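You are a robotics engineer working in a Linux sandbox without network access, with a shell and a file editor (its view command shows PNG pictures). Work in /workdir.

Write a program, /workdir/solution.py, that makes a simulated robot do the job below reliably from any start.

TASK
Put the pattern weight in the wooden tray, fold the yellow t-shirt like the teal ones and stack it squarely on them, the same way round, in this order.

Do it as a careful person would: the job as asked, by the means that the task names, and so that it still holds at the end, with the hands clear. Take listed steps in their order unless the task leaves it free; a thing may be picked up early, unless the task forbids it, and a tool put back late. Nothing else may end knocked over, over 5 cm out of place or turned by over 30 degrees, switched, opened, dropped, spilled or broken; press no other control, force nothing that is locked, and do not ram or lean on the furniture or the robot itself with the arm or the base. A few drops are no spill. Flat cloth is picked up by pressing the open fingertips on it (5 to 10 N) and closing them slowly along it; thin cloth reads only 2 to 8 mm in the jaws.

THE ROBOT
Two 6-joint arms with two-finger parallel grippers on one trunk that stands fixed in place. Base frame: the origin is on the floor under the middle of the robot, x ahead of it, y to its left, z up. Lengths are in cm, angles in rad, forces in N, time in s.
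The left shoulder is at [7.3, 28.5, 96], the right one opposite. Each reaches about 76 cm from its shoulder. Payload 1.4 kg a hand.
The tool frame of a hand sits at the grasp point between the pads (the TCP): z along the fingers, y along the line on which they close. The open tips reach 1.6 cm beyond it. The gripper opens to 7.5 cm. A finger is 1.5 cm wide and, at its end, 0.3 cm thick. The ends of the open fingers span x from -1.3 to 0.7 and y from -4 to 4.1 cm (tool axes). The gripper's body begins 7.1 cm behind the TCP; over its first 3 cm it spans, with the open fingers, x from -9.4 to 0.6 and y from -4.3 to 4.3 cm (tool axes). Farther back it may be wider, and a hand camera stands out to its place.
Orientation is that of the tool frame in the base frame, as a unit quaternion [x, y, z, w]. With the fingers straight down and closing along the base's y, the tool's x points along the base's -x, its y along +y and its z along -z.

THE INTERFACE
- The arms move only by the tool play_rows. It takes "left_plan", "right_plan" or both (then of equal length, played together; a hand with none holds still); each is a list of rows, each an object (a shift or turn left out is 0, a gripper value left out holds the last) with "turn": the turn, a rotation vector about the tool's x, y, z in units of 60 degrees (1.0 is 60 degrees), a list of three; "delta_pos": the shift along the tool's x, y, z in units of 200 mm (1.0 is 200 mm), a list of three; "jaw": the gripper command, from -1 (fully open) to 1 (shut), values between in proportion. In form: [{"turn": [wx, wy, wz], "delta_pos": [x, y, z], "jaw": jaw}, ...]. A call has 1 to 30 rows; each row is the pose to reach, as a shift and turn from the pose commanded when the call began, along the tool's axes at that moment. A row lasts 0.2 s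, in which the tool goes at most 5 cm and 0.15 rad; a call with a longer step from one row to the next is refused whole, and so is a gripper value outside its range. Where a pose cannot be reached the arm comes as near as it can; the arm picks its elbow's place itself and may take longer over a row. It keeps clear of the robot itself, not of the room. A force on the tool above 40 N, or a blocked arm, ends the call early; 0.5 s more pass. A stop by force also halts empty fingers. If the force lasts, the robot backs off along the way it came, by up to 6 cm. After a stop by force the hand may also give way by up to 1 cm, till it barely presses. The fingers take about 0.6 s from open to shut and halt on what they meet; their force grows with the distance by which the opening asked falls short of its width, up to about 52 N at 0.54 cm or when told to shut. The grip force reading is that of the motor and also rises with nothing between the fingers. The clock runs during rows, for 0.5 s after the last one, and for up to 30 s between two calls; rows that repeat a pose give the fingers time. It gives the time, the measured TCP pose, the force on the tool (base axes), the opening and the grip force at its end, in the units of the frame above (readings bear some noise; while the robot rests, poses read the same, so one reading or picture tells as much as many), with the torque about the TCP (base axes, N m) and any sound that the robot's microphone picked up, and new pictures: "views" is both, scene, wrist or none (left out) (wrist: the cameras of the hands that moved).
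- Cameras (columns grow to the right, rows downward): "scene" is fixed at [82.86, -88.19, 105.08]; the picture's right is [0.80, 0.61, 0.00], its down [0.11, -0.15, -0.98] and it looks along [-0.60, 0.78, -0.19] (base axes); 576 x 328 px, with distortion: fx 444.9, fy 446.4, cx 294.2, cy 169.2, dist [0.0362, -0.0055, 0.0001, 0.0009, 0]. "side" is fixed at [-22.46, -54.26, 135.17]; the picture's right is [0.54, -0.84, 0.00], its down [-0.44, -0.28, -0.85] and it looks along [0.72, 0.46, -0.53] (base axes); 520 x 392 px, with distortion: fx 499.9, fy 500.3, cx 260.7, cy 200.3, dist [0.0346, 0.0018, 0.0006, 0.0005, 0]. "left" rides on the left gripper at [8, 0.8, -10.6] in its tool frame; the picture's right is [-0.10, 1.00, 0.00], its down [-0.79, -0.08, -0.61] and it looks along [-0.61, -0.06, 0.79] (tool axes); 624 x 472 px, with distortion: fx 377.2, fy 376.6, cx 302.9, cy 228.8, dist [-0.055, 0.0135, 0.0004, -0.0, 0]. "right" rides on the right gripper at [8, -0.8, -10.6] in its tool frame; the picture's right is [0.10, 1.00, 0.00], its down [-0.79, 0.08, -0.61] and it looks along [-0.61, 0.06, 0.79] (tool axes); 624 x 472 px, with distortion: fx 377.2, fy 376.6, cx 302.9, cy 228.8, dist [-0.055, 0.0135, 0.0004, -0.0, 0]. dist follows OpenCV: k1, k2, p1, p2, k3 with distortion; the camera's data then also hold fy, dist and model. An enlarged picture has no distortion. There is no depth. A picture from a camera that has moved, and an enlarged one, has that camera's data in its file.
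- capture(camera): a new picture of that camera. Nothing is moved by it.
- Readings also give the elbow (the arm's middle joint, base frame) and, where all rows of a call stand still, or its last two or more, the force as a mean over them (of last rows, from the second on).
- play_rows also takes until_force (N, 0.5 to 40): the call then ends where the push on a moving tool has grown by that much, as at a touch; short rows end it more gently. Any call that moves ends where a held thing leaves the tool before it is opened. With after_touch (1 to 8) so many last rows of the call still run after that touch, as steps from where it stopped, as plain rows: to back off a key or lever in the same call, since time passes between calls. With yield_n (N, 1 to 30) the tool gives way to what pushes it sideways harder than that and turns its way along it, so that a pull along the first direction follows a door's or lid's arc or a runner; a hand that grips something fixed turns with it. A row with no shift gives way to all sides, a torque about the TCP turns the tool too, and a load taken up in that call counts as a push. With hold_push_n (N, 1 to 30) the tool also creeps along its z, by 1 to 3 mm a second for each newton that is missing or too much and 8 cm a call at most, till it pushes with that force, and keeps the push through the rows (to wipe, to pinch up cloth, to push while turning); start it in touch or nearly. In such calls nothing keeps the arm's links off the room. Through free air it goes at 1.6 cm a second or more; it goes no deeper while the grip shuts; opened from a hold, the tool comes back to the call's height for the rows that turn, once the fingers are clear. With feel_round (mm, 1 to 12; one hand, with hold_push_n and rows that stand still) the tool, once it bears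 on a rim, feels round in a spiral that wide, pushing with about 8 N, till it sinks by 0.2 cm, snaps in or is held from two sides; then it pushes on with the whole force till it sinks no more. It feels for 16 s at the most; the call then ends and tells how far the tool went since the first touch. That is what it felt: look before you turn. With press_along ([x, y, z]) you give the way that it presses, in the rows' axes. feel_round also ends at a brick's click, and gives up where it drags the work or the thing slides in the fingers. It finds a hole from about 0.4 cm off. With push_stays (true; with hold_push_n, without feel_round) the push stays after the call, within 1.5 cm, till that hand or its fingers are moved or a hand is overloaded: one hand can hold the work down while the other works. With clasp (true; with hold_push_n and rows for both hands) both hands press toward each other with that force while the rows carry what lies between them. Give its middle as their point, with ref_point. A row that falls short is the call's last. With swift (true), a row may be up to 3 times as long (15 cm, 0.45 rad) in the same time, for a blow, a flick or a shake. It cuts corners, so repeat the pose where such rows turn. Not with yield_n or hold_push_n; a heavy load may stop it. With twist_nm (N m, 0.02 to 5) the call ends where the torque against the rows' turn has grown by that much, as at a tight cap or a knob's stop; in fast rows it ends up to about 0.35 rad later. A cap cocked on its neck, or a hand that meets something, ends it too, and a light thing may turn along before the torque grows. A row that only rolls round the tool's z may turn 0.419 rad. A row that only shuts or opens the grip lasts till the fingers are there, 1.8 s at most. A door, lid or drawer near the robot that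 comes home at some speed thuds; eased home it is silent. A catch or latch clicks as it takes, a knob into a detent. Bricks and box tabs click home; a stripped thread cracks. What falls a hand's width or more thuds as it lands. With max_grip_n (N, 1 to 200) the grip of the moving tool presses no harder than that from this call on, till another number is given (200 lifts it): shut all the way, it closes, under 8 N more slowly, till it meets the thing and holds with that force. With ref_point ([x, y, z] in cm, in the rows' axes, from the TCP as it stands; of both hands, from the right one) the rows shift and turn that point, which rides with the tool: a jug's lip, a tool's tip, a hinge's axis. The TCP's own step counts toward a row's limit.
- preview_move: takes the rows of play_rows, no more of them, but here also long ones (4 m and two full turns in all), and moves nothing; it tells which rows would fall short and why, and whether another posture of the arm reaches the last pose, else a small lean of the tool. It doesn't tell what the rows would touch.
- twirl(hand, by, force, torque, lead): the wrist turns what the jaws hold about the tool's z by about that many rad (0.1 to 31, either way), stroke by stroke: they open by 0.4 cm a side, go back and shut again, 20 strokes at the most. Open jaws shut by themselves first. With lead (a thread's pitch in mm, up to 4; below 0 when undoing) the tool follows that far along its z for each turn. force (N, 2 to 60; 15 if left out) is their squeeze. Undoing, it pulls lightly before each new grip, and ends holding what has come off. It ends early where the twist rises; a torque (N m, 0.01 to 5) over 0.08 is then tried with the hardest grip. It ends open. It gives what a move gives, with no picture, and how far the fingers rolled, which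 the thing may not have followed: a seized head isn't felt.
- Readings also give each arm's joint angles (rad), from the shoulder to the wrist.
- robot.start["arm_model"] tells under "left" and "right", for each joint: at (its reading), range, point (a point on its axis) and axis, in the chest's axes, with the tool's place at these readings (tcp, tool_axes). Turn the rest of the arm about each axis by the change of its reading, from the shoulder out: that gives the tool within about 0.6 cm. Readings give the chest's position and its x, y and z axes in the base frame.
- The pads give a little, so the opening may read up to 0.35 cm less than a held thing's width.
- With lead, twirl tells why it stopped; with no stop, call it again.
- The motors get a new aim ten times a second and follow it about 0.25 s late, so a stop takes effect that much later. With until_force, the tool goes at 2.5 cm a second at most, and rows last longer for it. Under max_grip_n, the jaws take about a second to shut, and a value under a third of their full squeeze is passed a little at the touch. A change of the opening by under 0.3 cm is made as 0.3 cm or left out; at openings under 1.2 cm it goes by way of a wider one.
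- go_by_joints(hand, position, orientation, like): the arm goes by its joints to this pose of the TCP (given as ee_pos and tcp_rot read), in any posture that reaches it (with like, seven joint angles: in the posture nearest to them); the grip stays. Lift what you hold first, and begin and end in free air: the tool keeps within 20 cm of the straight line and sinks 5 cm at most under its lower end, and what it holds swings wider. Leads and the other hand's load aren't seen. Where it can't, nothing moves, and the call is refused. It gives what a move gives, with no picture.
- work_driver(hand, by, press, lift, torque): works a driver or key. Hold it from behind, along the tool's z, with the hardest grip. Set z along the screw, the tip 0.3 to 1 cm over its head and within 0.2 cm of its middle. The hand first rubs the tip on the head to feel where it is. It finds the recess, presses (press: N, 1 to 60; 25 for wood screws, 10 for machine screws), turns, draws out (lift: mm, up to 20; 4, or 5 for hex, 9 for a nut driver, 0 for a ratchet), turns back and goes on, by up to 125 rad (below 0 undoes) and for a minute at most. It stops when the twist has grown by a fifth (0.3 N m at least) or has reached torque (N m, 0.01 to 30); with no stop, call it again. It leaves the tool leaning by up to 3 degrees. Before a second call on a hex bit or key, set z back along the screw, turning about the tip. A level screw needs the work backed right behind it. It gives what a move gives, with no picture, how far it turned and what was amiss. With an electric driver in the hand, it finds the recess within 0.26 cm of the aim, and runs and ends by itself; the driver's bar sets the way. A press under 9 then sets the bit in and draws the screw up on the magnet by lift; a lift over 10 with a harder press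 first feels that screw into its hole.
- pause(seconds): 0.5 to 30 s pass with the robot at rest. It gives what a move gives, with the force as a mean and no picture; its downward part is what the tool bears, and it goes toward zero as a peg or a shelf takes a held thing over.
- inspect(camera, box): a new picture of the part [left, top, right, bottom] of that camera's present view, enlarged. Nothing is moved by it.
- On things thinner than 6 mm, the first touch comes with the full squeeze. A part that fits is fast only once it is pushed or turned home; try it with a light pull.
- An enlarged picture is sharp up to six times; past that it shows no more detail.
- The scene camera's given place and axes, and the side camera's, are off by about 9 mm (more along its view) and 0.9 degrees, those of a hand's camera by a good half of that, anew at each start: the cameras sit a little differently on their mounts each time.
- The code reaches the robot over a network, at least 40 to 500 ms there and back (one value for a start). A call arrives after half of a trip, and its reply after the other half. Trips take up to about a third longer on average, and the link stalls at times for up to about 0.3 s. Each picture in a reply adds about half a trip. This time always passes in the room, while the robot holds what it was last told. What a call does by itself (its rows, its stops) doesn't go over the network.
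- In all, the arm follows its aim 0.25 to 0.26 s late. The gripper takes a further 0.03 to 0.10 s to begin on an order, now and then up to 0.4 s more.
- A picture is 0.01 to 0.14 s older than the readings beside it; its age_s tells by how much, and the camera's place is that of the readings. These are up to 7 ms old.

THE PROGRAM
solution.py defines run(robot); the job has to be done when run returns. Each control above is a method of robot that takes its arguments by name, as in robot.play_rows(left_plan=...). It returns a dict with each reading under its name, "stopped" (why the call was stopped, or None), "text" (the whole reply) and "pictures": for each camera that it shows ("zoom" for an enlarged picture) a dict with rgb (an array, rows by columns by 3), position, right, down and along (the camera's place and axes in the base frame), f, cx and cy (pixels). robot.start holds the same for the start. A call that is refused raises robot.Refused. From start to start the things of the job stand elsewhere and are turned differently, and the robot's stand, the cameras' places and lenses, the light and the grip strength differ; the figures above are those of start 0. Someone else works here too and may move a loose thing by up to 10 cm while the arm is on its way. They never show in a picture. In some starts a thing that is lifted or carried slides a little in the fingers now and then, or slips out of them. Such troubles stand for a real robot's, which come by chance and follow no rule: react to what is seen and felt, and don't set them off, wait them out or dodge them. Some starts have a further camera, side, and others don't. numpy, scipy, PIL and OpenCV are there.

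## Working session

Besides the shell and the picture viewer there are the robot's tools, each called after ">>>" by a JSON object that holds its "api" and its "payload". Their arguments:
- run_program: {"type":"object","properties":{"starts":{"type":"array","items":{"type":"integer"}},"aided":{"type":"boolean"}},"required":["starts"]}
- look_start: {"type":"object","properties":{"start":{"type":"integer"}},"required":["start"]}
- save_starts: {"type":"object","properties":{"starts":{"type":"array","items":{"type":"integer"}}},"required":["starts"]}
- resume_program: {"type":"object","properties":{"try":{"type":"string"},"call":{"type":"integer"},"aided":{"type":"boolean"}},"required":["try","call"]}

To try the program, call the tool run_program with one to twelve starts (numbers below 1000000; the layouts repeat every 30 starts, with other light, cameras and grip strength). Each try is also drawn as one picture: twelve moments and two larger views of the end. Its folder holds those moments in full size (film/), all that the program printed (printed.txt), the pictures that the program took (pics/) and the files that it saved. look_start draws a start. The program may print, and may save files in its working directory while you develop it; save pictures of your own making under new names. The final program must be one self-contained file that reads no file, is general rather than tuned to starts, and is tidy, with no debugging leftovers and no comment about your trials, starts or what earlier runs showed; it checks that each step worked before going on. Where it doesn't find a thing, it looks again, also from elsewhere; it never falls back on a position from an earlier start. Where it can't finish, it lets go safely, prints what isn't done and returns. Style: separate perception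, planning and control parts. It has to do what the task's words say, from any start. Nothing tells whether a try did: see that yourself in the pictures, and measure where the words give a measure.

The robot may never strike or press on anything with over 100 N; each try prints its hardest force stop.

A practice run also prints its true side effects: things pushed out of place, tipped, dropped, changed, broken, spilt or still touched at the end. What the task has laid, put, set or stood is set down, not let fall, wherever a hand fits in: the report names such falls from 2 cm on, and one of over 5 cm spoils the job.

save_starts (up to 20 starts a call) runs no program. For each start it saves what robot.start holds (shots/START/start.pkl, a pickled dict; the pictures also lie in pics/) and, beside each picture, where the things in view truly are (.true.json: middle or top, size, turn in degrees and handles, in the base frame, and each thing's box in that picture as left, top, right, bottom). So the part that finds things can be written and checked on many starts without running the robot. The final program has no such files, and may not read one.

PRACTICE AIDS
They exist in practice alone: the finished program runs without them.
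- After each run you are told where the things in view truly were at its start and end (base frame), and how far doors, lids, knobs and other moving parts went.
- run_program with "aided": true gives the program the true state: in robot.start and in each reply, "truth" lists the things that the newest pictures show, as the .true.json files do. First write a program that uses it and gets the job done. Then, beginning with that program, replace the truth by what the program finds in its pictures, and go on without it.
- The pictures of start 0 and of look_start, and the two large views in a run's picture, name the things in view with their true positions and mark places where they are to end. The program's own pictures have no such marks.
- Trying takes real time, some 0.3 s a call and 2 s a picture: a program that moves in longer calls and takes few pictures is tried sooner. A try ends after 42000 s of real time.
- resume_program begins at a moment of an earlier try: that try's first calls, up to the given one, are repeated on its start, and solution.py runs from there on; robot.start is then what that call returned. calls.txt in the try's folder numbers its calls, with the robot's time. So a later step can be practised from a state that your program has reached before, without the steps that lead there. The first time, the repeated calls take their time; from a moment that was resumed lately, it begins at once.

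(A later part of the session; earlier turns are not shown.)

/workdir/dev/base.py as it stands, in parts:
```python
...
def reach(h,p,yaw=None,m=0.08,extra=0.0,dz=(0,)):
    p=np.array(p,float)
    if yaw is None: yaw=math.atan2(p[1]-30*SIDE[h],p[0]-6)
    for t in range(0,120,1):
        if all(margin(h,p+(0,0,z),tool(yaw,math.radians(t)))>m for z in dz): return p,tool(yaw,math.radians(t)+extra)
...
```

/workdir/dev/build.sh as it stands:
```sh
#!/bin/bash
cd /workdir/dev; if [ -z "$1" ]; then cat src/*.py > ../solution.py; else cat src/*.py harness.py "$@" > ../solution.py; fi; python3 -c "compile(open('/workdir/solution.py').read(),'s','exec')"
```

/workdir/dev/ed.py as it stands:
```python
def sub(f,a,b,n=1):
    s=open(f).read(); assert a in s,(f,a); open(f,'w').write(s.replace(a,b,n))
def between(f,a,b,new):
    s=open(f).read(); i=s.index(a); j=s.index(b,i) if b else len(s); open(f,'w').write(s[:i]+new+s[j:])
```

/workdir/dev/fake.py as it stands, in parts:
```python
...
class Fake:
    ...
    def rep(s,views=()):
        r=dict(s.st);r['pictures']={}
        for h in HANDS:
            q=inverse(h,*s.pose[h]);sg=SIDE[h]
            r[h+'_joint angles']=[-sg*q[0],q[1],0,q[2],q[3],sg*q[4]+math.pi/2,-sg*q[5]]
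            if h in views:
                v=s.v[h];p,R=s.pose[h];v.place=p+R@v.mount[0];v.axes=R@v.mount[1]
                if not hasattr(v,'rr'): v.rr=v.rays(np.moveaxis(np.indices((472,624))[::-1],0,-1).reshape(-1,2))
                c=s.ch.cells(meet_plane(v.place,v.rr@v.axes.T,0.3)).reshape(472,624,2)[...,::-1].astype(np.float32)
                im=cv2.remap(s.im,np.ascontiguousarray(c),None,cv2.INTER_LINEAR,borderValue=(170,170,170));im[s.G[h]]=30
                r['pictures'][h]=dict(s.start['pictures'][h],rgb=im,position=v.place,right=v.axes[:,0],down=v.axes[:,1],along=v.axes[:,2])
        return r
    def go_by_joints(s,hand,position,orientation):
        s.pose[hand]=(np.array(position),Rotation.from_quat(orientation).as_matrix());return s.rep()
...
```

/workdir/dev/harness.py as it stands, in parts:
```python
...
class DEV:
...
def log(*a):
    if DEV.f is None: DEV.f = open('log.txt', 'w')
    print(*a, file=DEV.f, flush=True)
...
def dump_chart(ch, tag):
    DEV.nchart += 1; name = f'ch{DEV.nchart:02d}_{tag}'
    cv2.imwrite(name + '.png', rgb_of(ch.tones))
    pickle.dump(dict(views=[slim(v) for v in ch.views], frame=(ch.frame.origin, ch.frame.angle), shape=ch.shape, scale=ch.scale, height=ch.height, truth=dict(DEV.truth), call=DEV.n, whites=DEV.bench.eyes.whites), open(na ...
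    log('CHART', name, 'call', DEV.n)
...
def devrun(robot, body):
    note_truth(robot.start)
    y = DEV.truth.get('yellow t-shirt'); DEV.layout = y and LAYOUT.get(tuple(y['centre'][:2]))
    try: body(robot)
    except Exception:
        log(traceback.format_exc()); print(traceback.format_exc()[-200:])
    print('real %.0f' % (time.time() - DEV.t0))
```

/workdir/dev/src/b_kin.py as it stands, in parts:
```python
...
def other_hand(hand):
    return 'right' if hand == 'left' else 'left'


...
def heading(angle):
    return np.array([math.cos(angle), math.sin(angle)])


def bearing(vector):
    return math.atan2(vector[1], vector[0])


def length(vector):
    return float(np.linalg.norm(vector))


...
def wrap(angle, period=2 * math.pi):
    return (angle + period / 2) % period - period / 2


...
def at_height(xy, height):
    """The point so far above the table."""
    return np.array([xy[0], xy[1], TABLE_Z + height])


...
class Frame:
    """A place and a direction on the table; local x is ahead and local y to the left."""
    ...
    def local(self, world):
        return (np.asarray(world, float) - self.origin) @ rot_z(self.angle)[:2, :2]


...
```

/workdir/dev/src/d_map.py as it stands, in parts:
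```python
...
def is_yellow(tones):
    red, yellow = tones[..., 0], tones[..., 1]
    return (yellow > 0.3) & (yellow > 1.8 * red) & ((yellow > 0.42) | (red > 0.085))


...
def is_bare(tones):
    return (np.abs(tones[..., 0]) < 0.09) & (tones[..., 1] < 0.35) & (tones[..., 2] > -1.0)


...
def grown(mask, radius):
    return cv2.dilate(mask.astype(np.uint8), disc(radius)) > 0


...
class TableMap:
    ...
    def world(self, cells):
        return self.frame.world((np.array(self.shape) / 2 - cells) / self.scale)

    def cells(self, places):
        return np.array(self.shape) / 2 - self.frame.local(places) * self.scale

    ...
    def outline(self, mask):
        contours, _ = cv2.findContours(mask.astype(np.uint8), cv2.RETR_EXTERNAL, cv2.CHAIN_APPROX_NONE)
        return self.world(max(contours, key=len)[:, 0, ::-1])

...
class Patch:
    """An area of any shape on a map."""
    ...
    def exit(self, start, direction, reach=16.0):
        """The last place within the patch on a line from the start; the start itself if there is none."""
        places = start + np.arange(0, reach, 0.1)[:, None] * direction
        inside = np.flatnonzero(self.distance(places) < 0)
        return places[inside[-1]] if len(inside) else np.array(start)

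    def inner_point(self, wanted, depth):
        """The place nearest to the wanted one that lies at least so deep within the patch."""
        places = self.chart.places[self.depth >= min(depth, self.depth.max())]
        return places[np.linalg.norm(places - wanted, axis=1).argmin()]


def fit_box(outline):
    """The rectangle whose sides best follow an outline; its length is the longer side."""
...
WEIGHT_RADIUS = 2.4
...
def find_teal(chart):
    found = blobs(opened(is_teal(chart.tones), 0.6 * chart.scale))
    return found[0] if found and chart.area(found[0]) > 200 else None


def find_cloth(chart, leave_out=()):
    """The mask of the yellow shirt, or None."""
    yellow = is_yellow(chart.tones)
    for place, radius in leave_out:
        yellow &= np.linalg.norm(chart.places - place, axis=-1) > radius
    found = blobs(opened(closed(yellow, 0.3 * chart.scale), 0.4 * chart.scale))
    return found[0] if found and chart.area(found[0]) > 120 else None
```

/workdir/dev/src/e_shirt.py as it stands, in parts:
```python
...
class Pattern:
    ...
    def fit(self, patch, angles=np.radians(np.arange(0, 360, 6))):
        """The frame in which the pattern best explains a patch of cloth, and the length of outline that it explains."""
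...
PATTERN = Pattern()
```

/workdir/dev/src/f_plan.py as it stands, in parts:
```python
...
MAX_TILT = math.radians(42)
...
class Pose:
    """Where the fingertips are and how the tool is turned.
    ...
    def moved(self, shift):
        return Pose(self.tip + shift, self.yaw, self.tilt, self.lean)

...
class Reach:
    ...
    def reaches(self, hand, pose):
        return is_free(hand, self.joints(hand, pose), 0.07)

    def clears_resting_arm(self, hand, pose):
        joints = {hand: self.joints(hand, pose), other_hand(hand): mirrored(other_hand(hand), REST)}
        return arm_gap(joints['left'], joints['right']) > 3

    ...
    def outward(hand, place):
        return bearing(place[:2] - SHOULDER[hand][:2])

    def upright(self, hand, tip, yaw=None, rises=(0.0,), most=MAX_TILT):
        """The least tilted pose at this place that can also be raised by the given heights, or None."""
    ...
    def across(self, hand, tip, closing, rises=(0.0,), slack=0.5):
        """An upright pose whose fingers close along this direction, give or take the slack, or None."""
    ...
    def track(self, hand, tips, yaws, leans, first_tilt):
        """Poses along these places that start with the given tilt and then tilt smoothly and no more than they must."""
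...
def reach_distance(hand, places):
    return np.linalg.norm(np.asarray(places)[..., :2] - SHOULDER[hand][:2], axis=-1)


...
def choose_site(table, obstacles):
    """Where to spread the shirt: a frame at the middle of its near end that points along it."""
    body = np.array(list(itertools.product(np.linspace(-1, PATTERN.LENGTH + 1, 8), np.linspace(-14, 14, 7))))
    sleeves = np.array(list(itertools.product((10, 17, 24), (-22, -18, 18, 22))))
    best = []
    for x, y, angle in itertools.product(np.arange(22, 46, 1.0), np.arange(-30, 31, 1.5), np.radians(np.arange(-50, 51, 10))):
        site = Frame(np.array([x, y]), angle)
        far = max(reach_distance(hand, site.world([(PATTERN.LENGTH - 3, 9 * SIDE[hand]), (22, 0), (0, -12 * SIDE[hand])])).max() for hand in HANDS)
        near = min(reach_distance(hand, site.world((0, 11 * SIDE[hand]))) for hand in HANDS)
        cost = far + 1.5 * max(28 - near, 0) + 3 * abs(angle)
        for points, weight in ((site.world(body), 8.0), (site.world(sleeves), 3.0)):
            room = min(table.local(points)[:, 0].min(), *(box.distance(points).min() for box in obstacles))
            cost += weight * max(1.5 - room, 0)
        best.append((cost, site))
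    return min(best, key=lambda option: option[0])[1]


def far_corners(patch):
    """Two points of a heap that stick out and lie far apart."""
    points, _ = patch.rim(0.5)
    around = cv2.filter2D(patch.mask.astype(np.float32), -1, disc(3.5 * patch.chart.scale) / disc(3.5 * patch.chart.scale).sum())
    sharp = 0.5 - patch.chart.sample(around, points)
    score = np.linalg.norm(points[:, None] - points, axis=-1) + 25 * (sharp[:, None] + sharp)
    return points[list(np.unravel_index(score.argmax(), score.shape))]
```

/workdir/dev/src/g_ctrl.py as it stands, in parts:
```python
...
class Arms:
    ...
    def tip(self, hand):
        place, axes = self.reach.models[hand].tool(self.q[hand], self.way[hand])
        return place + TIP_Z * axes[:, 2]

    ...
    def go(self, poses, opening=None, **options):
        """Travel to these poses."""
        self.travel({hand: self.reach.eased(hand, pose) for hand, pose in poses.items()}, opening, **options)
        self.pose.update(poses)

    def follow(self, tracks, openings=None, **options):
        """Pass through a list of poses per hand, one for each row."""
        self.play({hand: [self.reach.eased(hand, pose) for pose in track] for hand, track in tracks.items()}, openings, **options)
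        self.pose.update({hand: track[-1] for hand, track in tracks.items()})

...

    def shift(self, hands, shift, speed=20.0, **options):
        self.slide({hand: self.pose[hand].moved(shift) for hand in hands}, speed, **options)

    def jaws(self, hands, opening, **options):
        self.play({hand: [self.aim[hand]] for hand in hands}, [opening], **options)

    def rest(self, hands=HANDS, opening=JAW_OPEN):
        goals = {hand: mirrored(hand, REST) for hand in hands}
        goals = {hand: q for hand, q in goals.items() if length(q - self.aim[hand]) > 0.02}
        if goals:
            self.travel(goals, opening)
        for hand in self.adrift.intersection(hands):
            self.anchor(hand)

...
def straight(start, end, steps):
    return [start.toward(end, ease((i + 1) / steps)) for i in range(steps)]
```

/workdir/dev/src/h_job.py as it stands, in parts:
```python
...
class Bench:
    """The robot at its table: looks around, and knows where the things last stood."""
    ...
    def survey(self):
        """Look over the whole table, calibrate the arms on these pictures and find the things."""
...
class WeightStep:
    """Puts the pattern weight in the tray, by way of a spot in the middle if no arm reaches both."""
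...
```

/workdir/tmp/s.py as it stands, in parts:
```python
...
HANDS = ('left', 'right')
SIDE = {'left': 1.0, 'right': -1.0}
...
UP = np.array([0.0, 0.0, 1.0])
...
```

```bash
cd /workdir/dev; python3 - <<'E'
from ed import *
sub('src/f_plan.py',"itertools.product((10, 17, 24), (-22, -18, 18, 22))","itertools.product((9, 16, 22, 29), (-21, -17, 17, 21))")
sub('src/f_plan.py',"np.arange(22, 46, 1.0), np.arange(-30","np.arange(25, 46, 1.0), np.arange(-30")
sub('src/f_plan.py',"(PATTERN.LENGTH - 3, 9 * SIDE[hand]), (22, 0),","(PATTERN.LENGTH - 4, 9 * SIDE[hand]), (27, 0),")
sub('src/g_ctrl.py',"    def shift(",'''    def glide(self, stations, speed, openings=None, **options):
        """Pass smoothly through stations (place, yaw, lean) per hand, with the tilt chosen on the way."""
        keys = {hand: np.array([[*tip, yaw, lean] for tip, yaw, lean in
                                [(self.pose[hand].tip, self.pose[hand].yaw, self.pose[hand].lean), *own]])
                for hand, own in stations.items()}
        legs = np.max([np.linalg.norm(np.diff(key, axis=0) * (1, 1, 1, 15, 10), axis=1) for key in keys.values()], axis=0)
        run = np.concatenate([[0], np.cumsum(legs + 1e-6)])
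        steps = math.ceil(run[-1] / speed / 0.2) + 2
        pace = np.cumsum(np.minimum(np.minimum(np.arange(steps), np.arange(steps)[::-1]) + 0.7, 2.0))
        tracks = {}
        for hand, key in keys.items():
            values = np.column_stack([np.interp(np.append(0, pace) / pace[-1] * run[-1], run, column) for column in key.T])
            tracks[hand] = self.reach.track(hand, values[:, :3], values[:, 3], values[:, 4], self.pose[hand].tilt)[1:]
        self.follow(tracks, openings, **options)

    def shift(''')
sub('fake.py',"def go_by_joints(s,hand,position,orientation):","def paint(s,P):\n        if not hasattr(s,'bg'):\n            m=grown(is_yellow(s.ch.tones),10);s.bg=s.im.copy();s.bg[m]=np.median(s.im[is_bare(s.ch.tones)],0)\n        s.im=s.bg.copy();cv2.fillPoly(s.im,[np.round(s.ch.cells(P)[:,::-1]).astype(np.int32)],(190,158,60));s.weight=False\n    def go_by_joints(s,hand,position,orientation,like=None):")
sub('fake.py',"r=dict(s.st);r['pictures']={}","r=dict(s.st);r['pictures']={};r['text']=''")
E
cat > x4.py <<'E'
def shirt_truth():
    t = DEV.truth.get('yellow t-shirt'); return t and (t['lies_open'], round(t['top_z'] - 74, 1))
class Cloth:
    def __init__(self, bench, P):
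        self.bench, self.arms, self.reach, self.P = bench, bench.arms, bench.reach, P
        self.site = choose_site(bench.table, [bench.tray, bench.pile]); log('site', self.site)
        self.centre = self.site.world((19, 0)); self.res = []
    def paint(self, F, pts=None):
        if hasattr(self.arms.robot, 'paint'): self.arms.robot.paint(F.world(PATTERN.outline if pts is None else pts))
    def look(self, tag, centre=None, radius=26, count=5, angle=None, height=0.4, hands=HANDS):
        b = self.bench
        chart = b.chart(self.centre if centre is None else centre, radius, count, height, 6, hands)
        b.cloth = Patch(chart, find_cloth(chart, [(b.weight, WEIGHT_RADIUS + 1)]))
        dump_chart(chart, tag); self.score = 0
        if angle is not None:
            self.frame, self.score = PATTERN.fit(b.cloth, angle + np.radians(np.arange(-54, 55, 6)))
            self.res.append((shirt_truth()[0], round(self.score)))
        log('LOOK', tag, shirt_truth(), 'area', round(b.cloth.area), 'score', round(self.score), getattr(self, 'frame', None))
        return b.cloth
    def pinch(self, spots, w, rise=6.0, press=1.0, slack=0.5, poses=None):
        arms = self.arms
        poses = poses or {h: self.reach.across(h, at_height(p, 0), closing, (-1, rise), slack) or self.reach.upright(h, at_height(p, 0), None, (-1, rise), most=0.9) for h, (p, closing) in spots.items()}
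        log('PINCH', {h: (p.tip[:2], round(math.degrees(p.yaw)), round(math.degrees(p.tilt))) for h, p in poses.items()})
        arms.rest([h for h in HANDS if h not in poses])
        arms.go({h: p.moved(rise * UP) for h, p in poses.items()}, w, settle=1)
        arms.follow({h: straight(p.moved(rise * UP), p.moved(1.2 * UP), 3) + [p.moved(z * UP) for z in (0.7, 0.1, -press / 2, -press, -press)] for h, p in poses.items()})
        arms.follow({h: [p.moved((-press - 0.2 * i) * UP) for i in (1, 0, 1, 0)] for h, p in poses.items()}, [w * 0.5, 0.0], views='wrist')
        return poses
    def stations(self, pts, d, yaws):
        return {h: [(at_height(self.site.world((u, SIDE[h] * d / 2)), z), self.site.angle + yaws[h], 0.0) for u, z in pts] for h in HANDS}
    def limit(self, us, z, d, most):
        for u in us:
            if all(self.reach.upright(h, s[0][0], s[0][1], most=most) for h, s in self.stations([(u, z)], d, dict(left=-0.2, right=0.2)).items()): return u
        return us[-1]
    def release(self, hands, w, onward=None):
        self.arms.jaws(hands, w, views='wrist')
        self.arms.shift(hands, 10 * UP, 30)
    def relay(self, spots, drag, drop, heap=False):
        arms, P = self.arms, self.P; w = P['w']
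        poses = self.pinch(spots, w, 10.0 if heap else 6.0)
        gap = poses['left'].tip - poses['right'].tip; d = length(gap)
        yaws = {h: np.clip(wrap(poses[h].yaw - bearing(gap) + math.pi / 2), -0.5, 0.5) for h in HANDS}
        H = drop + 4; d = max(d - 0.5, 16)
        edge = -self.bench.table.local(self.site.origin)[0]
        if drag: u0, u1 = self.limit(np.arange(min(edge + 60, drop + 12), 20, -1.0), H, d, 1.35), 38.5 - drop
        else: u0, u1 = self.limit(np.arange(max(edge - 1, -4), 10, 1.0), H, d, 1.0), self.limit(np.arange(drop, 20, -0.5), 0, d, MAX_TILT)
        log('LAY', u0, u1, H, yaws)
        top = self.stations([(u0, H)], d, yaws)
        arms.glide({h: [(poses[h].tip + (10 if heap else 4) * UP, poses[h].yaw, 0.0)] + top[h] for h in HANDS}, 35, settle=1)
        for _ in range(8):
            meas = length(arms.tip('left') - arms.tip('right'))
            if d - meas > 1.2: break
            d += 3.5; arms.glide(self.stations([(u0, H)], d, yaws), 20, views='both')
        d = meas + 0.3; log('d', d, 'HANG', DEV.truth.get('yellow t-shirt'))
        s = np.sign(u1 - u0)
        arms.glide(self.stations([(u0 + s * 0.5, drop + 1), (u1 - s * 2.5, 1.5), (u1, 0.0)], d, yaws), P['v'], settle=1)
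        self.release(HANDS, w)
    def corner(self, F, along, y, w, limit, ins=1.2, mid=19.0):
        c = self.bench.cloth; x, side = along * heading(F.angle), np.sign(y) * heading(F.angle + math.pi / 2)
        start = c.exit(F.world((mid, y)), x, 24) - ins * x
        return c.exit(start, side, limit) - (w / 2 - 0.4) * side
    def two(self, pts):
        pts = sorted(pts, key=lambda p: -self.site.local(p)[1]); c = bearing(pts[0] - pts[1])
        return {'left': (pts[0], c), 'right': (pts[1], c)}
    def hem(self): return self.two([self.corner(self.frame, -1, s * 10.5, self.P['w'], 7) for s in (1, -1)])
    def shoulders(self): return self.two([self.corner(self.frame, 1, s * 9.5, self.P['w'], 3.5, 1.3, 26) for s in (1, -1)])
    def near_far(self, F, pts, s):
        """the far point goes to the hand on that side"""
        own = 'left' if self.site.local(F.world((19, s * 10)))[1] > self.site.local(F.world((19, 0)))[1] else 'right'
        pts = sorted(pts, key=lambda p: self.site.local(p)[0])
        return {other_hand(own): (pts[0], F.angle + math.pi / 2), own: (pts[1], F.angle + math.pi / 2)}
    def arc(self, poses, goals, ends, speed, lean=0.0, share=0.75, **options):
        st = {}
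        for h, p in poses.items():
            a, b = p.tip[:2], goals[h]; top = max(share * length(b - a) / 2, 2.5)
            sgn = np.sign((b - a) @ heading(p.yaw + math.pi / 2))
            st[h] = [(at_height(a + (b - a) * (1 - math.cos(t * math.pi)) / 2, top * math.sin(t * math.pi) + ends * t), p.yaw, -sgn * lean * t) for t in np.linspace(0, 1, 9)[1:]]
        self.arms.glide(st, speed, settle=1, **options)
    def side_over(self, s):
        F, c, w = self.frame, self.bench.cloth, self.P['wf']; side = s * heading(F.angle + math.pi / 2)
        pts = [self.corner(F, -1, s * 10.5, w, 7, 1.5), c.exit(F.world((27.0, s * 8)), side) - (w / 2 - 0.4) * side]
        poses = self.pinch(self.near_far(F, pts, s), w); goals = {}
        for h, p in poses.items():
            x, y = F.local(p.tip[:2]) * (1, s); fold = 8.6 if x > 15 else 8.0
            goals[h] = F.world((x, s * (2 * fold - (y - w / 2) + 0.5)))
        self.arc(poses, goals, 1.0, 14, self.P['lean'])
        self.release(HANDS, 2.0)
    def side_under(self, s):
        F, w = self.frame, 5.0
        poses = self.pinch(self.near_far(F, [F.world((x, s * 9)) for x in (2.5, 32.5)], s), w); side = np.append(s * heading(F.angle + math.pi / 2), 0)
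        self.arms.glide({h: [(p.tip + 3 * UP - side, p.yaw, 0.0), (p.tip + 14 * UP - 11 * side, p.yaw, 0.0)] for h, p in poses.items()}, 20, settle=1, views='both')
        self.arms.glide({h: [(p.tip + 1.5 * UP - side, p.yaw, 0.0), (p.tip + 0.3 * UP, p.yaw, 0.0)] for h, p in poses.items()}, 16, settle=1)
        self.release(HANDS, 3.0)
    def strip(self):
        c, F = self.bench.cloth, self.frame; L = F.local(c.outline); self.ends = np.percentile(L[:, 0], [1, 99])
        log('strip', self.ends, fit_box(c.outline))
    def half_over(self, by_collar):
        F, w = self.frame, 3.5; self.strip(); fold = self.ends[1] - 19.0
        pts = [self.corner(F, 1 if by_collar else -1, s * 6.0, w, 2.0 if self.P.get('neck') else 5.0, self.P['ins']) for s in (1, -1)]
        poses = self.pinch(self.two(pts), w); goals = {}
        for h, p in poses.items():
            x, y = F.local(p.tip[:2]); goals[h] = F.world((2 * fold - x if by_collar else min(2 * fold - x - 1, self.ends[1] - 3.5), y))
        self.arc(poses, goals, 1.3, 22)
        if self.P.get('sweep'):
            self.arms.jaws(HANDS, 2.0); self.arms.shift(HANDS, np.append(-5 * heading(F.angle), -0.3), 8, views='wrist'); self.arms.shift(HANDS, 10 * UP, 30)
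        else: self.release(HANDS, 3.0)
        return F.world((fold + 9.5 * (-1 if by_collar else 1), 0))
    def half_under(self):
        F, c, w = self.frame, self.bench.cloth, 4.0; self.strip(); fold = self.ends[1] - 19.5; y = heading(F.angle + math.pi / 2); x = np.append(heading(F.angle), 0)
        poses = self.pinch(self.two([c.exit(F.world((fold, 0)), s * y) - (w / 2 - 0.4) * s * y for s in (1, -1)]), w)
        self.arms.glide({h: [(p.tip + 3 * UP + x, p.yaw, 0.0), (p.tip + (fold - self.ends[0] + 1.5) * UP + 17 * x, p.yaw, 0.0)] for h, p in poses.items()}, 22, settle=1, views='both')
        self.arms.glide({h: [(p.tip + 2 * UP, p.yaw, 0.0), (p.tip + 0.8 * UP - 2 * x, p.yaw, 0.0)] for h, p in poses.items()}, 20, settle=1)
        self.release(HANDS, 3.5)
        return F.world((fold + 8, 0))
    def pile(self):
        b = self.bench; chart = b.chart(b.pile.frame.origin, 12, 3, 3.5, 8, ('right',)); dump_chart(chart, 'pile')
        box = fit_box(chart.outline(find_teal(chart))); a = math.radians(DEV.truth['folded teal t-shirt']['yaw'] + 90)
        log('pile', box, DEV.truth['folded teal t-shirt']); return Frame(box.frame.origin, a)
    def carry(self, middle, out, target, out_end, size):
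        """pinch the packet's edge in the direction out; it ends on the target with that edge toward out_end"""
        arms, c, w, h = self.arms, self.bench.cloth, self.P['wc'], 'right'
        p = c.exit(middle, heading(out)) - (w / 2 - 0.5) * heading(out)
        start = target.origin - (size / 2 + 0.5) * heading(out_end); end = target.origin + (size / 2 - 1.0) * heading(out_end)
        opts = []
        for yaw, turn in itertools.product((wrap(out + math.pi / 2), wrap(out - math.pi / 2)), self.turns):
            a = self.reach.upright(h, at_height(p, 0), yaw, (-1, 6), most=0.5); e = self.reach.upright(h, at_height(end, 5), yaw + turn)
            if a and e and abs(yaw - self.reach.outward(h, p)) < 2.2 and abs(yaw + turn - self.reach.outward(h, end)) < 2.2: opts.append((abs(a.tilt) + abs(e.tilt), a, turn))
        _, pose, turn = min(opts, key=lambda o: o[0]); log('CARRY', math.degrees(turn), start, end)
        self.pinch(None, w, 7.0, poses={h: pose}); y0, y1 = pose.yaw, pose.yaw + turn; top = size + 4.1 + 1.5
        arms.glide({h: [(pose.tip + 2 * UP, y0, 0.0), (at_height(p - (size - 5) * heading(out), size), y0, 0.0), (at_height(p - (size - 5) * heading(out), top), y0, 0.0)]}, 20, views='both')
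        arms.glide({h: [(at_height(start, top), y1, 0.0)]}, 25, settle=2, views='both')
        sgn = np.sign(heading(out_end) @ heading(y1 + math.pi / 2))
        arms.glide({h: [(at_height(start + 0.5 * heading(out_end), top - 2), y1, 0.0), (at_height(end - 1.5 * heading(out_end), 6.5), y1, -sgn * self.P['lc']), (at_height(end, 5.2), y1, -sgn * self.P['lc'])]}, 16, settle=1)
        self.release([h], 3.5)
VAR = {6: 0, 7: 9, 9: 10, 10: 11, 19: 4, 20: 5, 21: 6, 24: 7, 15: 8, 25: 3, 11: 1, 2: 2}
PS = [dict(f='a', v=25), dict(f='a', v=45, sweep=1), dict(f='a', v=25, neck=1, L3=1, ins=0.7), dict(f='b', v=25), dict(f='b', v=45, L3=1, lc=0.5), dict(f='b', v=15, wf=4.0),
      dict(f='d', v=25, lean=0.0), dict(f='d', v=45, lc=0.6), dict(f='d', v=25, L3=1, lc=0.6, wc=5.0), dict(f='f', v=25), dict(f='f', v=45, lc=0.5), dict(f='f', v=15, wc=5.0)]
def body(robot):
    k = int(os.environ.get('K', VAR.get(DEV.layout, 0)))
    P = {**dict(w=4.0, wf=3.0, wc=4.0, lean=0.6, lc=0.0, ins=1.1), **PS[k]}
    print(k, *PS[k].values()); log(P)
    b = Bench(robot); b.survey()
    if not hasattr(robot, 'paint'): WeightStep(b).run()
    else: robot.weight = False
    C = Cloth(b, P); S = C.site; back = Frame(S.world((38.5, 0)), S.angle + math.pi); under = P['f'] == 'f'
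    cloth = C.look('heap', b.cloth.middle, 15, 3)
    C.relay(C.two([cloth.inner_point(p, 1.2) for p in far_corners(cloth)]), True, 37.5, True)
    C.paint(back); C.look('r0', angle=back.angle); now = back if under else S
    C.relay(C.hem(), not under, 37.3); C.paint(now); C.look('r1', angle=now.angle)
    C.relay(C.shoulders(), under, 34.2); C.look('r2', angle=now.angle)
    if P.get('L3'): C.relay(C.hem(), True, 37.3); C.look('r3', angle=now.angle)
    print(C.res)
    for s in (1, -1):
        (C.side_under if under else C.side_over)(s)
        if s < 0: C.paint(now, [(0, 9), (36, 9), (38.5, 4), (38.5, -4), (36, -9), (0, -9)])
        C.look('s%d' % s, radius=23, count=4)
    m = C.half_under() if under else C.half_over(P['f'] == 'a')
    C.paint(Frame(m, now.angle), [(9.5, 9), (9.5, -9), (-9.5, -9), (-9.5, 9)])
    c = C.look('half', m, 14, 3, height=1.2); target = C.pile(); box = fit_box(c.outline); F = C.frame; log('packet', box)
    a = F.angle + wrap(box.frame.angle - F.angle, math.pi / 2)
    if P['f'] == 'd':
        C.turns = [wrap(target.angle - a)]; C.carry(box.frame.origin, a - math.pi / 2, target, target.angle + math.pi / 2, 18.0)
    else:
        t = wrap(target.angle - S.angle - wrap(a - S.angle, math.pi)); C.turns = [t + math.pi, t - math.pi]
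        C.carry(box.frame.origin, a if P['f'] == 'a' else a + math.pi, target, target.angle + math.pi, 19.0)
    C.paint(target, [(9.5, 9), (9.5, -9), (-9.5, -9), (-9.5, 9)])
    C.look('end', target.origin, 14, 3, height=5.0, hands=('right',)); b.arms.rest()
def run(robot): devrun(robot, body)
E
./build.sh x4.py; for kv in "0 6" "9 7" "3 9" "6 0"; do set -- $kv; K=$1 timeout 250 python3 fake.py $2 2>&1 | tail -8; grep -E "PINCH|LAY|CARRY|site" ../tmp/fake/log.txt | sed 's/array//g;s/np.float64//g' | cut -c1-130; done
```

```text
[(0.26, 123), (0.26, 126), (0.26, 124)]
~~~^^^^^^^^^^^^
  File "/workdir/solution.py", line 808, in eased
    raise Blocked(f'the {hand} hand cannot reach {np.round(pose.tip)}')
<run_path>.Blocked: the right hand cannot reach [30.  6. 76.]

real 12
6 197.79999999999998
site Frame(origin=([29.,  0.]), angle=(0.0))
PINCH {'left': (([50.5, 17.2]), 37, 0), 'right': (([62.8,  0.8]), 37, 40)}
LAY 40.5 1.0 41.5 {'left': (0.0), 'right': (-4.440892098500626e-16)}
PINCH {'left': (([65.8, 11.9]), 0, 34), 'right': (([ 65.8, -11.6]), 0, 34)}
LAY 41.3 1.2000000000000028 41.3 {'left': (-8.881784197001252e-16), 'right': (0.0)}
PINCH {'left': (([62.7, 10.5]), 0, 29), 'right': (([ 62.7, -10.3]), 0, 29)}
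LAY -3.75 34.2 38.2 {'left': (0.0), 'right': (0.0)}
PINCH {'right': (([30.3, 12.4]), 0, 0), 'left': (([55.6, 19.1]), 0, 8)}
hs, [opening], **options)
    ~~~~~~~~~^^^^^^^^^^^^^^^^^^^^^^^^^^^^^
  File "/workdir/solution.py", line 1022, in play
    raise Blocked('the arms would meet')
<run_path>.Blocked: the arms would meet

real 11
7 172.99999999999994
site Frame(origin=([26.,  0.]), angle=(0.0))
PINCH {'left': (([30.1,  9.7]), -126, 0), 'right': (([46.5, -2.3]), 54, 6)}
LAY 43.75099000033155 1.0 41.5 {'left': (-0.5), 'right': (-8.881784197001252e-16)}
PINCH {'left': (([63.1, 11.9]), 0, 29), 'right': (([ 63.2, -11.8]), 0, 29)}
LAY -4.0 37.3 41.3 {'left': (8.881784197001252e-16), 'right': (4.440892098500626e-16)}
PINCH {'left': (([30.4, 10.4]), 0, 0), 'right': (([ 30.4, -10.3]), 0, 0)}
LAY 46.2 4.299999999999997 38.2 {'left': (0.0), 'right': (4.440892098500626e-16)}
PINCH {'left': (([32.1, -8.9]), 0, 0), 'right': (([62.1, -8.9]), 0, 29)}
[(0.26, 125), (0.26, 124), (0.26, 124)]
^^^^^^^^^^^^^^^^^^^^^^^^^^^^^^^^^^^^^^^^^^^^^^^^^^^^^^^^^^^^^^^^^^^^
  File "/workdir/solution.py", line 1022, in play
    raise Blocked('the arms would meet')
<run_path>.Blocked: the arms would meet

real 11
9 187.3999999999999
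site Frame(origin=([ 30. , -16.5]), angle=(0.3490658503988659))
PINCH {'left': (([35.5,  3.5]), 34, 0), 'right': (([ 47.2, -13.7]), 34, 0)}
LAY 38.107154472351695 1.0 41.5 {'left': (-4.440892098500626e-16), 'right': (0.0)}
PINCH {'left': (([60.6,  7.5]), 20, 32), 'right': (([ 68.8, -14.7]), 20, 39)}
LAY 38.107154472351695 1.2000000000000028 41.3 {'left': (4.440892098500626e-16), 'right': (0.0)}
PINCH {'left': (([58.2,  4.9]), 20, 30), 'right': (([ 65.3, -14.5]), 20, 31)}
LAY 9.0 34.2 38.2 {'left': (0.0), 'right': (0.0)}
PINCH {'right': (([27.1, -4.3]), 20, -2), 'left': (([48.6, 10.7]), 20, 0)}
[(0.26, 119), (0.26, 124), (0.26, 126)]
^^^^^^^^^^^^^^^^^^^^^^^^^^^^^^^^^^^^^^^^^^^^^^^^^^^^^^^^^^^^^^^^^^^^
  File "/workdir/solution.py", line 1022, in play
    raise Blocked('the arms would meet')
<run_path>.Blocked: the arms would meet

real 11
0 181.5999999999999
site Frame(origin=([ 33., -21.]), angle=(0.17453292519943295))
PINCH {'left': (([52.4, -1.9]), 20, 31), 'right': (([ 59.4, -20.6]), 20, 17)}
LAY 25.5 1.0 41.5 {'left': (8.881784197001252e-16), 'right': (4.440892098500626e-16)}
PINCH {'left': (([67.3, -3. ]), -28, 50), 'right': (([ 71.4, -26.3]), 10, 40)}
LAY 28.299999999999997 1.2000000000000028 41.3 {'left': (-0.5), 'right': (4.440892098500626e-16)}
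PINCH {'left': (([64.6, -5.2]), -31, 47), 'right': (([ 68.1, -25.2]), 10, 33)}
LAY 9.0 28.200000000000003 38.2 {'left': (-0.5), 'right': (4.440892098500626e-16)}
PINCH {'right': (([32.2, -8.5]), 10, 0), 'left': (([56.2,  2.5]), 10, 25)}
```

```bash
cd /workdir/dev; python3 - <<'E'
from ed import *
between('x4.py',"    def near_far(","    def arc(",'''    def best(self, p, closing, goal, lean):
        opts = []
        for h in HANDS:
            a = self.reach.across(h, at_height(p, 0), closing, (-1, 6))
            if not a or not self.reach.clears_resting_arm(h, a): continue
            sgn = np.sign((goal - p) @ heading(a.yaw + math.pi / 2))
            for share in (1, 0.6, 0.3, 0):
                e = [t for t in np.arange(-0.4, MAX_TILT, 0.05) if self.reach.reaches(h, Pose(at_height(goal, 1), a.yaw, t, -sgn * lean * share)) and self.reach.clears_resting_arm(h, Pose(at_height(goal, 1), a.yaw, t, -sgn * lean * share))]
                if e:
                    opts.append((abs(a.tilt) + min(map(abs, e)) + 2 * abs(wrap(a.yaw + math.pi / 2 - closing, math.pi)) + 1 - share + 0.003 * reach_distance(h, p), h, a, lean * share)); break
        return min(opts, key=lambda o: o[0])[1:]
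''')
between('x4.py',"    def side_over(","    def strip(",'''    def side_over(self, s, part):
        F, c, w = self.frame, self.bench.cloth, self.P['wf']; side = s * heading(F.angle + math.pi / 2)
        p = self.corner(F, -1, s * 10.5, w, 7, self.P['hin']) if part == 'hem' else c.exit(F.world((self.P['sx'], s * 8)), side) - (w / 2 - 0.4) * side
        x, y = F.local(p) * (1, s); fold = 8.0 if part == 'hem' else 8.6
        goal = F.world((x, s * (2 * fold - (y - w / 2) + 0.5)))
        h, pose, lean = self.best(p, bearing(side), goal, self.P['lean']); log('FOLD', part, s, x, y, h, lean)
        self.arc(self.pinch(None, w, poses={h: pose}), {h: goal}, 1.0, 16, lean)
        self.release([h], 2.0)
''')
between('x4.py',"    def half_under(","    def pile(","")
sub('x4.py',"def relay(self, spots, drag, drop, heap=False):","def relay(self, spots, drag, drop, heap=False, last=True):")
sub('x4.py',"        log('LAY'","        if not last: u1 = self.limit(np.arange(min(u1, self.limit(np.arange(40, 20, -0.5), 0, 23, 0.55) - 39), 5, 0.5), 0, d, 0.5)\n        log('LAY'")
between('x4.py',"VAR = ","def body",'''VAR = {k: i for i, k in enumerate((6, 7, 10, 11, 14, 15, 16, 19, 21, 24, 25, 26))}
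PS = [dict(f='a', v=25), dict(f='a', v=45, sweep=1, L2=1), dict(f='a', v=25, neck=1, L2=1, L3=1, ins=0.7), dict(f='b', v=25, L2=1, L3=1), dict(f='b', v=45, L2=1, L3=1, lc=0.5), dict(f='b', v=15, wf=4.0, L2=1),
      dict(f='d', v=25, lean=0.0, L2=1), dict(f='d', v=45, lc=0.6, L2=1, hin=4.0), dict(f='d', v=25, L2=1, L3=1, lc=0.6, wc=5.0), dict(f='a', v=15, sweep=1, neck=1, L2=1, sx=25.5), dict(f='b', v=35, wc=5.0, hin=4.0), dict(f='d', v=35, L2=1, L3=1, sx=28.5)]
''')
between('x4.py',"    C.relay(C.two([cloth","    C.paint(Frame(m",'''    C.relay(C.two([cloth.inner_point(p, 1.2) for p in far_corners(cloth)]), True, 37.5, True, False)
    C.paint(Frame(S.world((34, 0)), back.angle)); C.look('r0', S.world((16, 0)), angle=back.angle); now = S
    C.relay(C.hem(), True, 37.3); C.paint(now); C.look('r1', angle=now.angle)
    if P.get('L2'): C.relay(C.shoulders(), False, 34.2); C.look('r2', angle=now.angle)
    if P.get('L3'): C.relay(C.hem(), True, 37.3); C.look('r3', angle=now.angle)
    print(C.res)
    for s in (1, -1):
        C.side_over(s, 'sleeve'); C.look('s%d' % s, radius=23, count=3); C.side_over(s, 'hem')
    C.paint(now, [(0, 9), (36, 9), (38.5, 4), (38.5, -4), (36, -9), (0, -9)])
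    C.look('strip', radius=23, count=4)
    m = C.half_over(P['f'] == 'a')
''')
sub('x4.py',"lc=0.0, ins=1.1)","lc=0.0, ins=1.1, hin=1.5, sx=27.0)")
sub('x4.py',"; under = P['f'] == 'f'","")
sub('src/f_plan.py',"((site.world(body), 8.0), (site.world(sleeves), 3.0))","((site.world(body), 8.0), (site.world(sleeves), 2.0))")
sub('src/f_plan.py',"+ 3 * abs(angle)","+ 12 * abs(wrap(angle - table.angle))")
E
./build.sh x4.py; for kv in "0 6" "1 7" "2 7" "4 29" "7 9" "11 1"; do set -- $kv; K=$1 timeout 250 python3 fake.py $2 2>&1 | tail -5; grep -E "FOLD|LAY|CARRY|site" ../tmp/fake/log.txt | sed 's/array//g;s/np.float64//g;s/{.*//' | sed -E 's/([0-9]\.[0-9])[0-9]+/\1/g' | tr '\n' ';'; echo; done
```

```text
    raise Blocked('the arms would meet')
<run_path>.Blocked: the arms would meet

real 12
6 228.20000000000007
site Frame(origin=([29.,  0.]), angle=(0.0));LAY 40.5 -3.0 41.5 ;LAY 41.3 1.2 41.3 ;FOLD sleeve 1 27.0 19.0 left 0.6;FOLD hem 1 1.6 12.2 left 0.6;FOLD sleeve -1 27.0 19.0 right 0.6;FOLD hem -1 1.6 12.3 right 0.6;
    raise Blocked('the arms would meet')
<run_path>.Blocked: the arms would meet

real 13
7 254.0
site Frame(origin=([26.,  0.]), angle=(0.0));LAY 43.7 0.0 41.5 ;LAY 43.7 1.2 41.3 ;LAY -4.0 34.2 38.2 ;FOLD sleeve 1 27.0 19.2 left 0.6;FOLD hem 1 1.6 12.3 left 0.6;FOLD sleeve -1 27.0 18.9 right 0.6;FOLD hem -1 1.6 12.4 right 0.6;
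    raise Blocked('the arms would meet')
<run_path>.Blocked: the arms would meet

real 14
7 294.39999999999986
site Frame(origin=([26.,  0.]), angle=(0.0));LAY 43.7 0.0 41.5 ;LAY 43.7 1.2 41.3 ;LAY -4.0 34.2 38.2 ;LAY 43.7 1.2 41.3 ;FOLD sleeve 1 27.0 19.1 left 0.6;FOLD hem 1 1.7 12.3 left 0.6;FOLD sleeve -1 27.0 18.9 right 0.6;FOLD hem -1 1.6 12.4 right 0.6;
    raise Blocked('the arms would meet')
<run_path>.Blocked: the arms would meet

real 14
29 298.0
site Frame(origin=([ 33. , -16.5]), angle=(0.1));LAY 30.5 -10.5 41.5 ;LAY 33.3 1.2 41.3 ;LAY -2.0 32.2 38.2 ;LAY 33.3 1.2 41.3 ;FOLD sleeve 1 27.0 19.0 left 0.6;FOLD hem 1 1.5 12.4 right 0.6;FOLD sleeve -1 26.9 19.2 right 0.6;FOLD hem -1 1.6 12.3 right 0.6;
    raise Blocked('the arms would meet')
<run_path>.Blocked: the arms would meet

real 13
9 244.39999999999998
site Frame(origin=([ 31. , -13.5]), angle=(0.1));LAY 36.1 -6.5 41.5 ;LAY 37.1 1.2 41.3 ;LAY -2.0 34.2 38.2 ;FOLD sleeve 1 27.0 19.1 left 0.6;FOLD hem 1 3.9 12.3 right 0.6;FOLD sleeve -1 26.9 19.0 right 0.6;FOLD hem -1 4.2 12.3 right 0.6;
    raise Blocked('the arms would meet')
<run_path>.Blocked: the arms would meet

real 14
1 298.7999999999998
site Frame(origin=([ 31. , -13.5]), angle=(0.1));LAY 35.5 -6.5 41.5 ;LAY 37.3 1.2 41.3 ;LAY -2.0 34.2 38.2 ;LAY 37.3 1.2 41.3 ;FOLD sleeve 1 28.4 19.8 left 0.6;FOLD hem 1 1.6 12.2 right 0.6;FOLD sleeve -1 28.4 19.9 right 0.6;FOLD hem -1 1.8 12.1 right 0.6;
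```

```bash
cd /workdir; ls; ls dev dev/src runs; wc -l dev/src/* dev/*.py
```

```text
dev
pics
runs
shots
solution.py
start0
tmp
dev:
a1.py
a2.py
a3.py
ba0.py
ba1.py
ba2.py
ba3.py
base.py
build.sh
c1.py
c2.py
c3.py
c4.py
chk.py
e1.py
e2.py
e3.py
e4.py
ed.py
fake.py
harness.py
kin0.py
lay.py
ld.py
lib.py
mont.py
ortho.py
p1.py
p2.py
show.py
src
sv.py
sv0.py
sv1.py
t0.py
t1.py
t2.py
t3.py
t4.py
t5.py
x1.py
x2.py
x3.py
x4.py

dev/src:
a_head.py
b_kin.py
c_calib.py
d_map.py
e_shirt.py
f_plan.py
g_ctrl.py
h_job.py

runs:
002_start1
004_start10
005_start11
005_start14
005_start19
006_start10
006_start19
006_start20
006_start24
006_start7
006_start9
007_start0
007_start1
007_start17
007_start18
007_start23
007_start27
007_start28
007_start29
007_start4
007_start6
007_start7
007_start9
008_start10
008_start11
008_start15
008_start19
008_start2
008_start20
008_start21
008_start24
008_start25
008_start6
008_start7
008_start9
009_start9
010_start7
011_start9
    18 dev/src/a_head.py
   164 dev/src/b_kin.py
   170 dev/src/c_calib.py
   279 dev/src/d_map.py
    55 dev/src/e_shirt.py
   265 dev/src/f_plan.py
   176 dev/src/g_ctrl.py
   196 dev/src/h_job.py
    20 dev/a1.py
    12 dev/a2.py
    26 dev/a3.py
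    53 dev/ba0.py
    39 dev/ba1.py
    47 dev/ba2.py
    58 dev/ba3.py
   145 dev/base.py
    22 dev/c1.py
    22 dev/c2.py
    24 dev/c3.py
    21 dev/c4.py
    16 dev/chk.py
    35 dev/e1.py
    37 dev/e2.py
    92 dev/e3.py
    35 dev/e4.py
     4 dev/ed.py
    50 dev/fake.py
    57 dev/harness.py
    18 dev/kin0.py
    20 dev/lay.py
    14 dev/ld.py
     5 dev/lib.py
    14 dev/mont.py
    25 dev/ortho.py
    11 dev/p1.py
    10 dev/p2.py
    18 dev/show.py
    23 dev/sv.py
    12 dev/sv0.py
    40 dev/sv1.py
    24 dev/t0.py
     8 dev/t1.py
    11 dev/t2.py
    19 dev/t3.py
    11 dev/t4.py
    11 dev/t5.py
     4 dev/x1.py
   102 dev/x2.py
    20 dev/x3.py
   161 dev/x4.py
  2719 total
```

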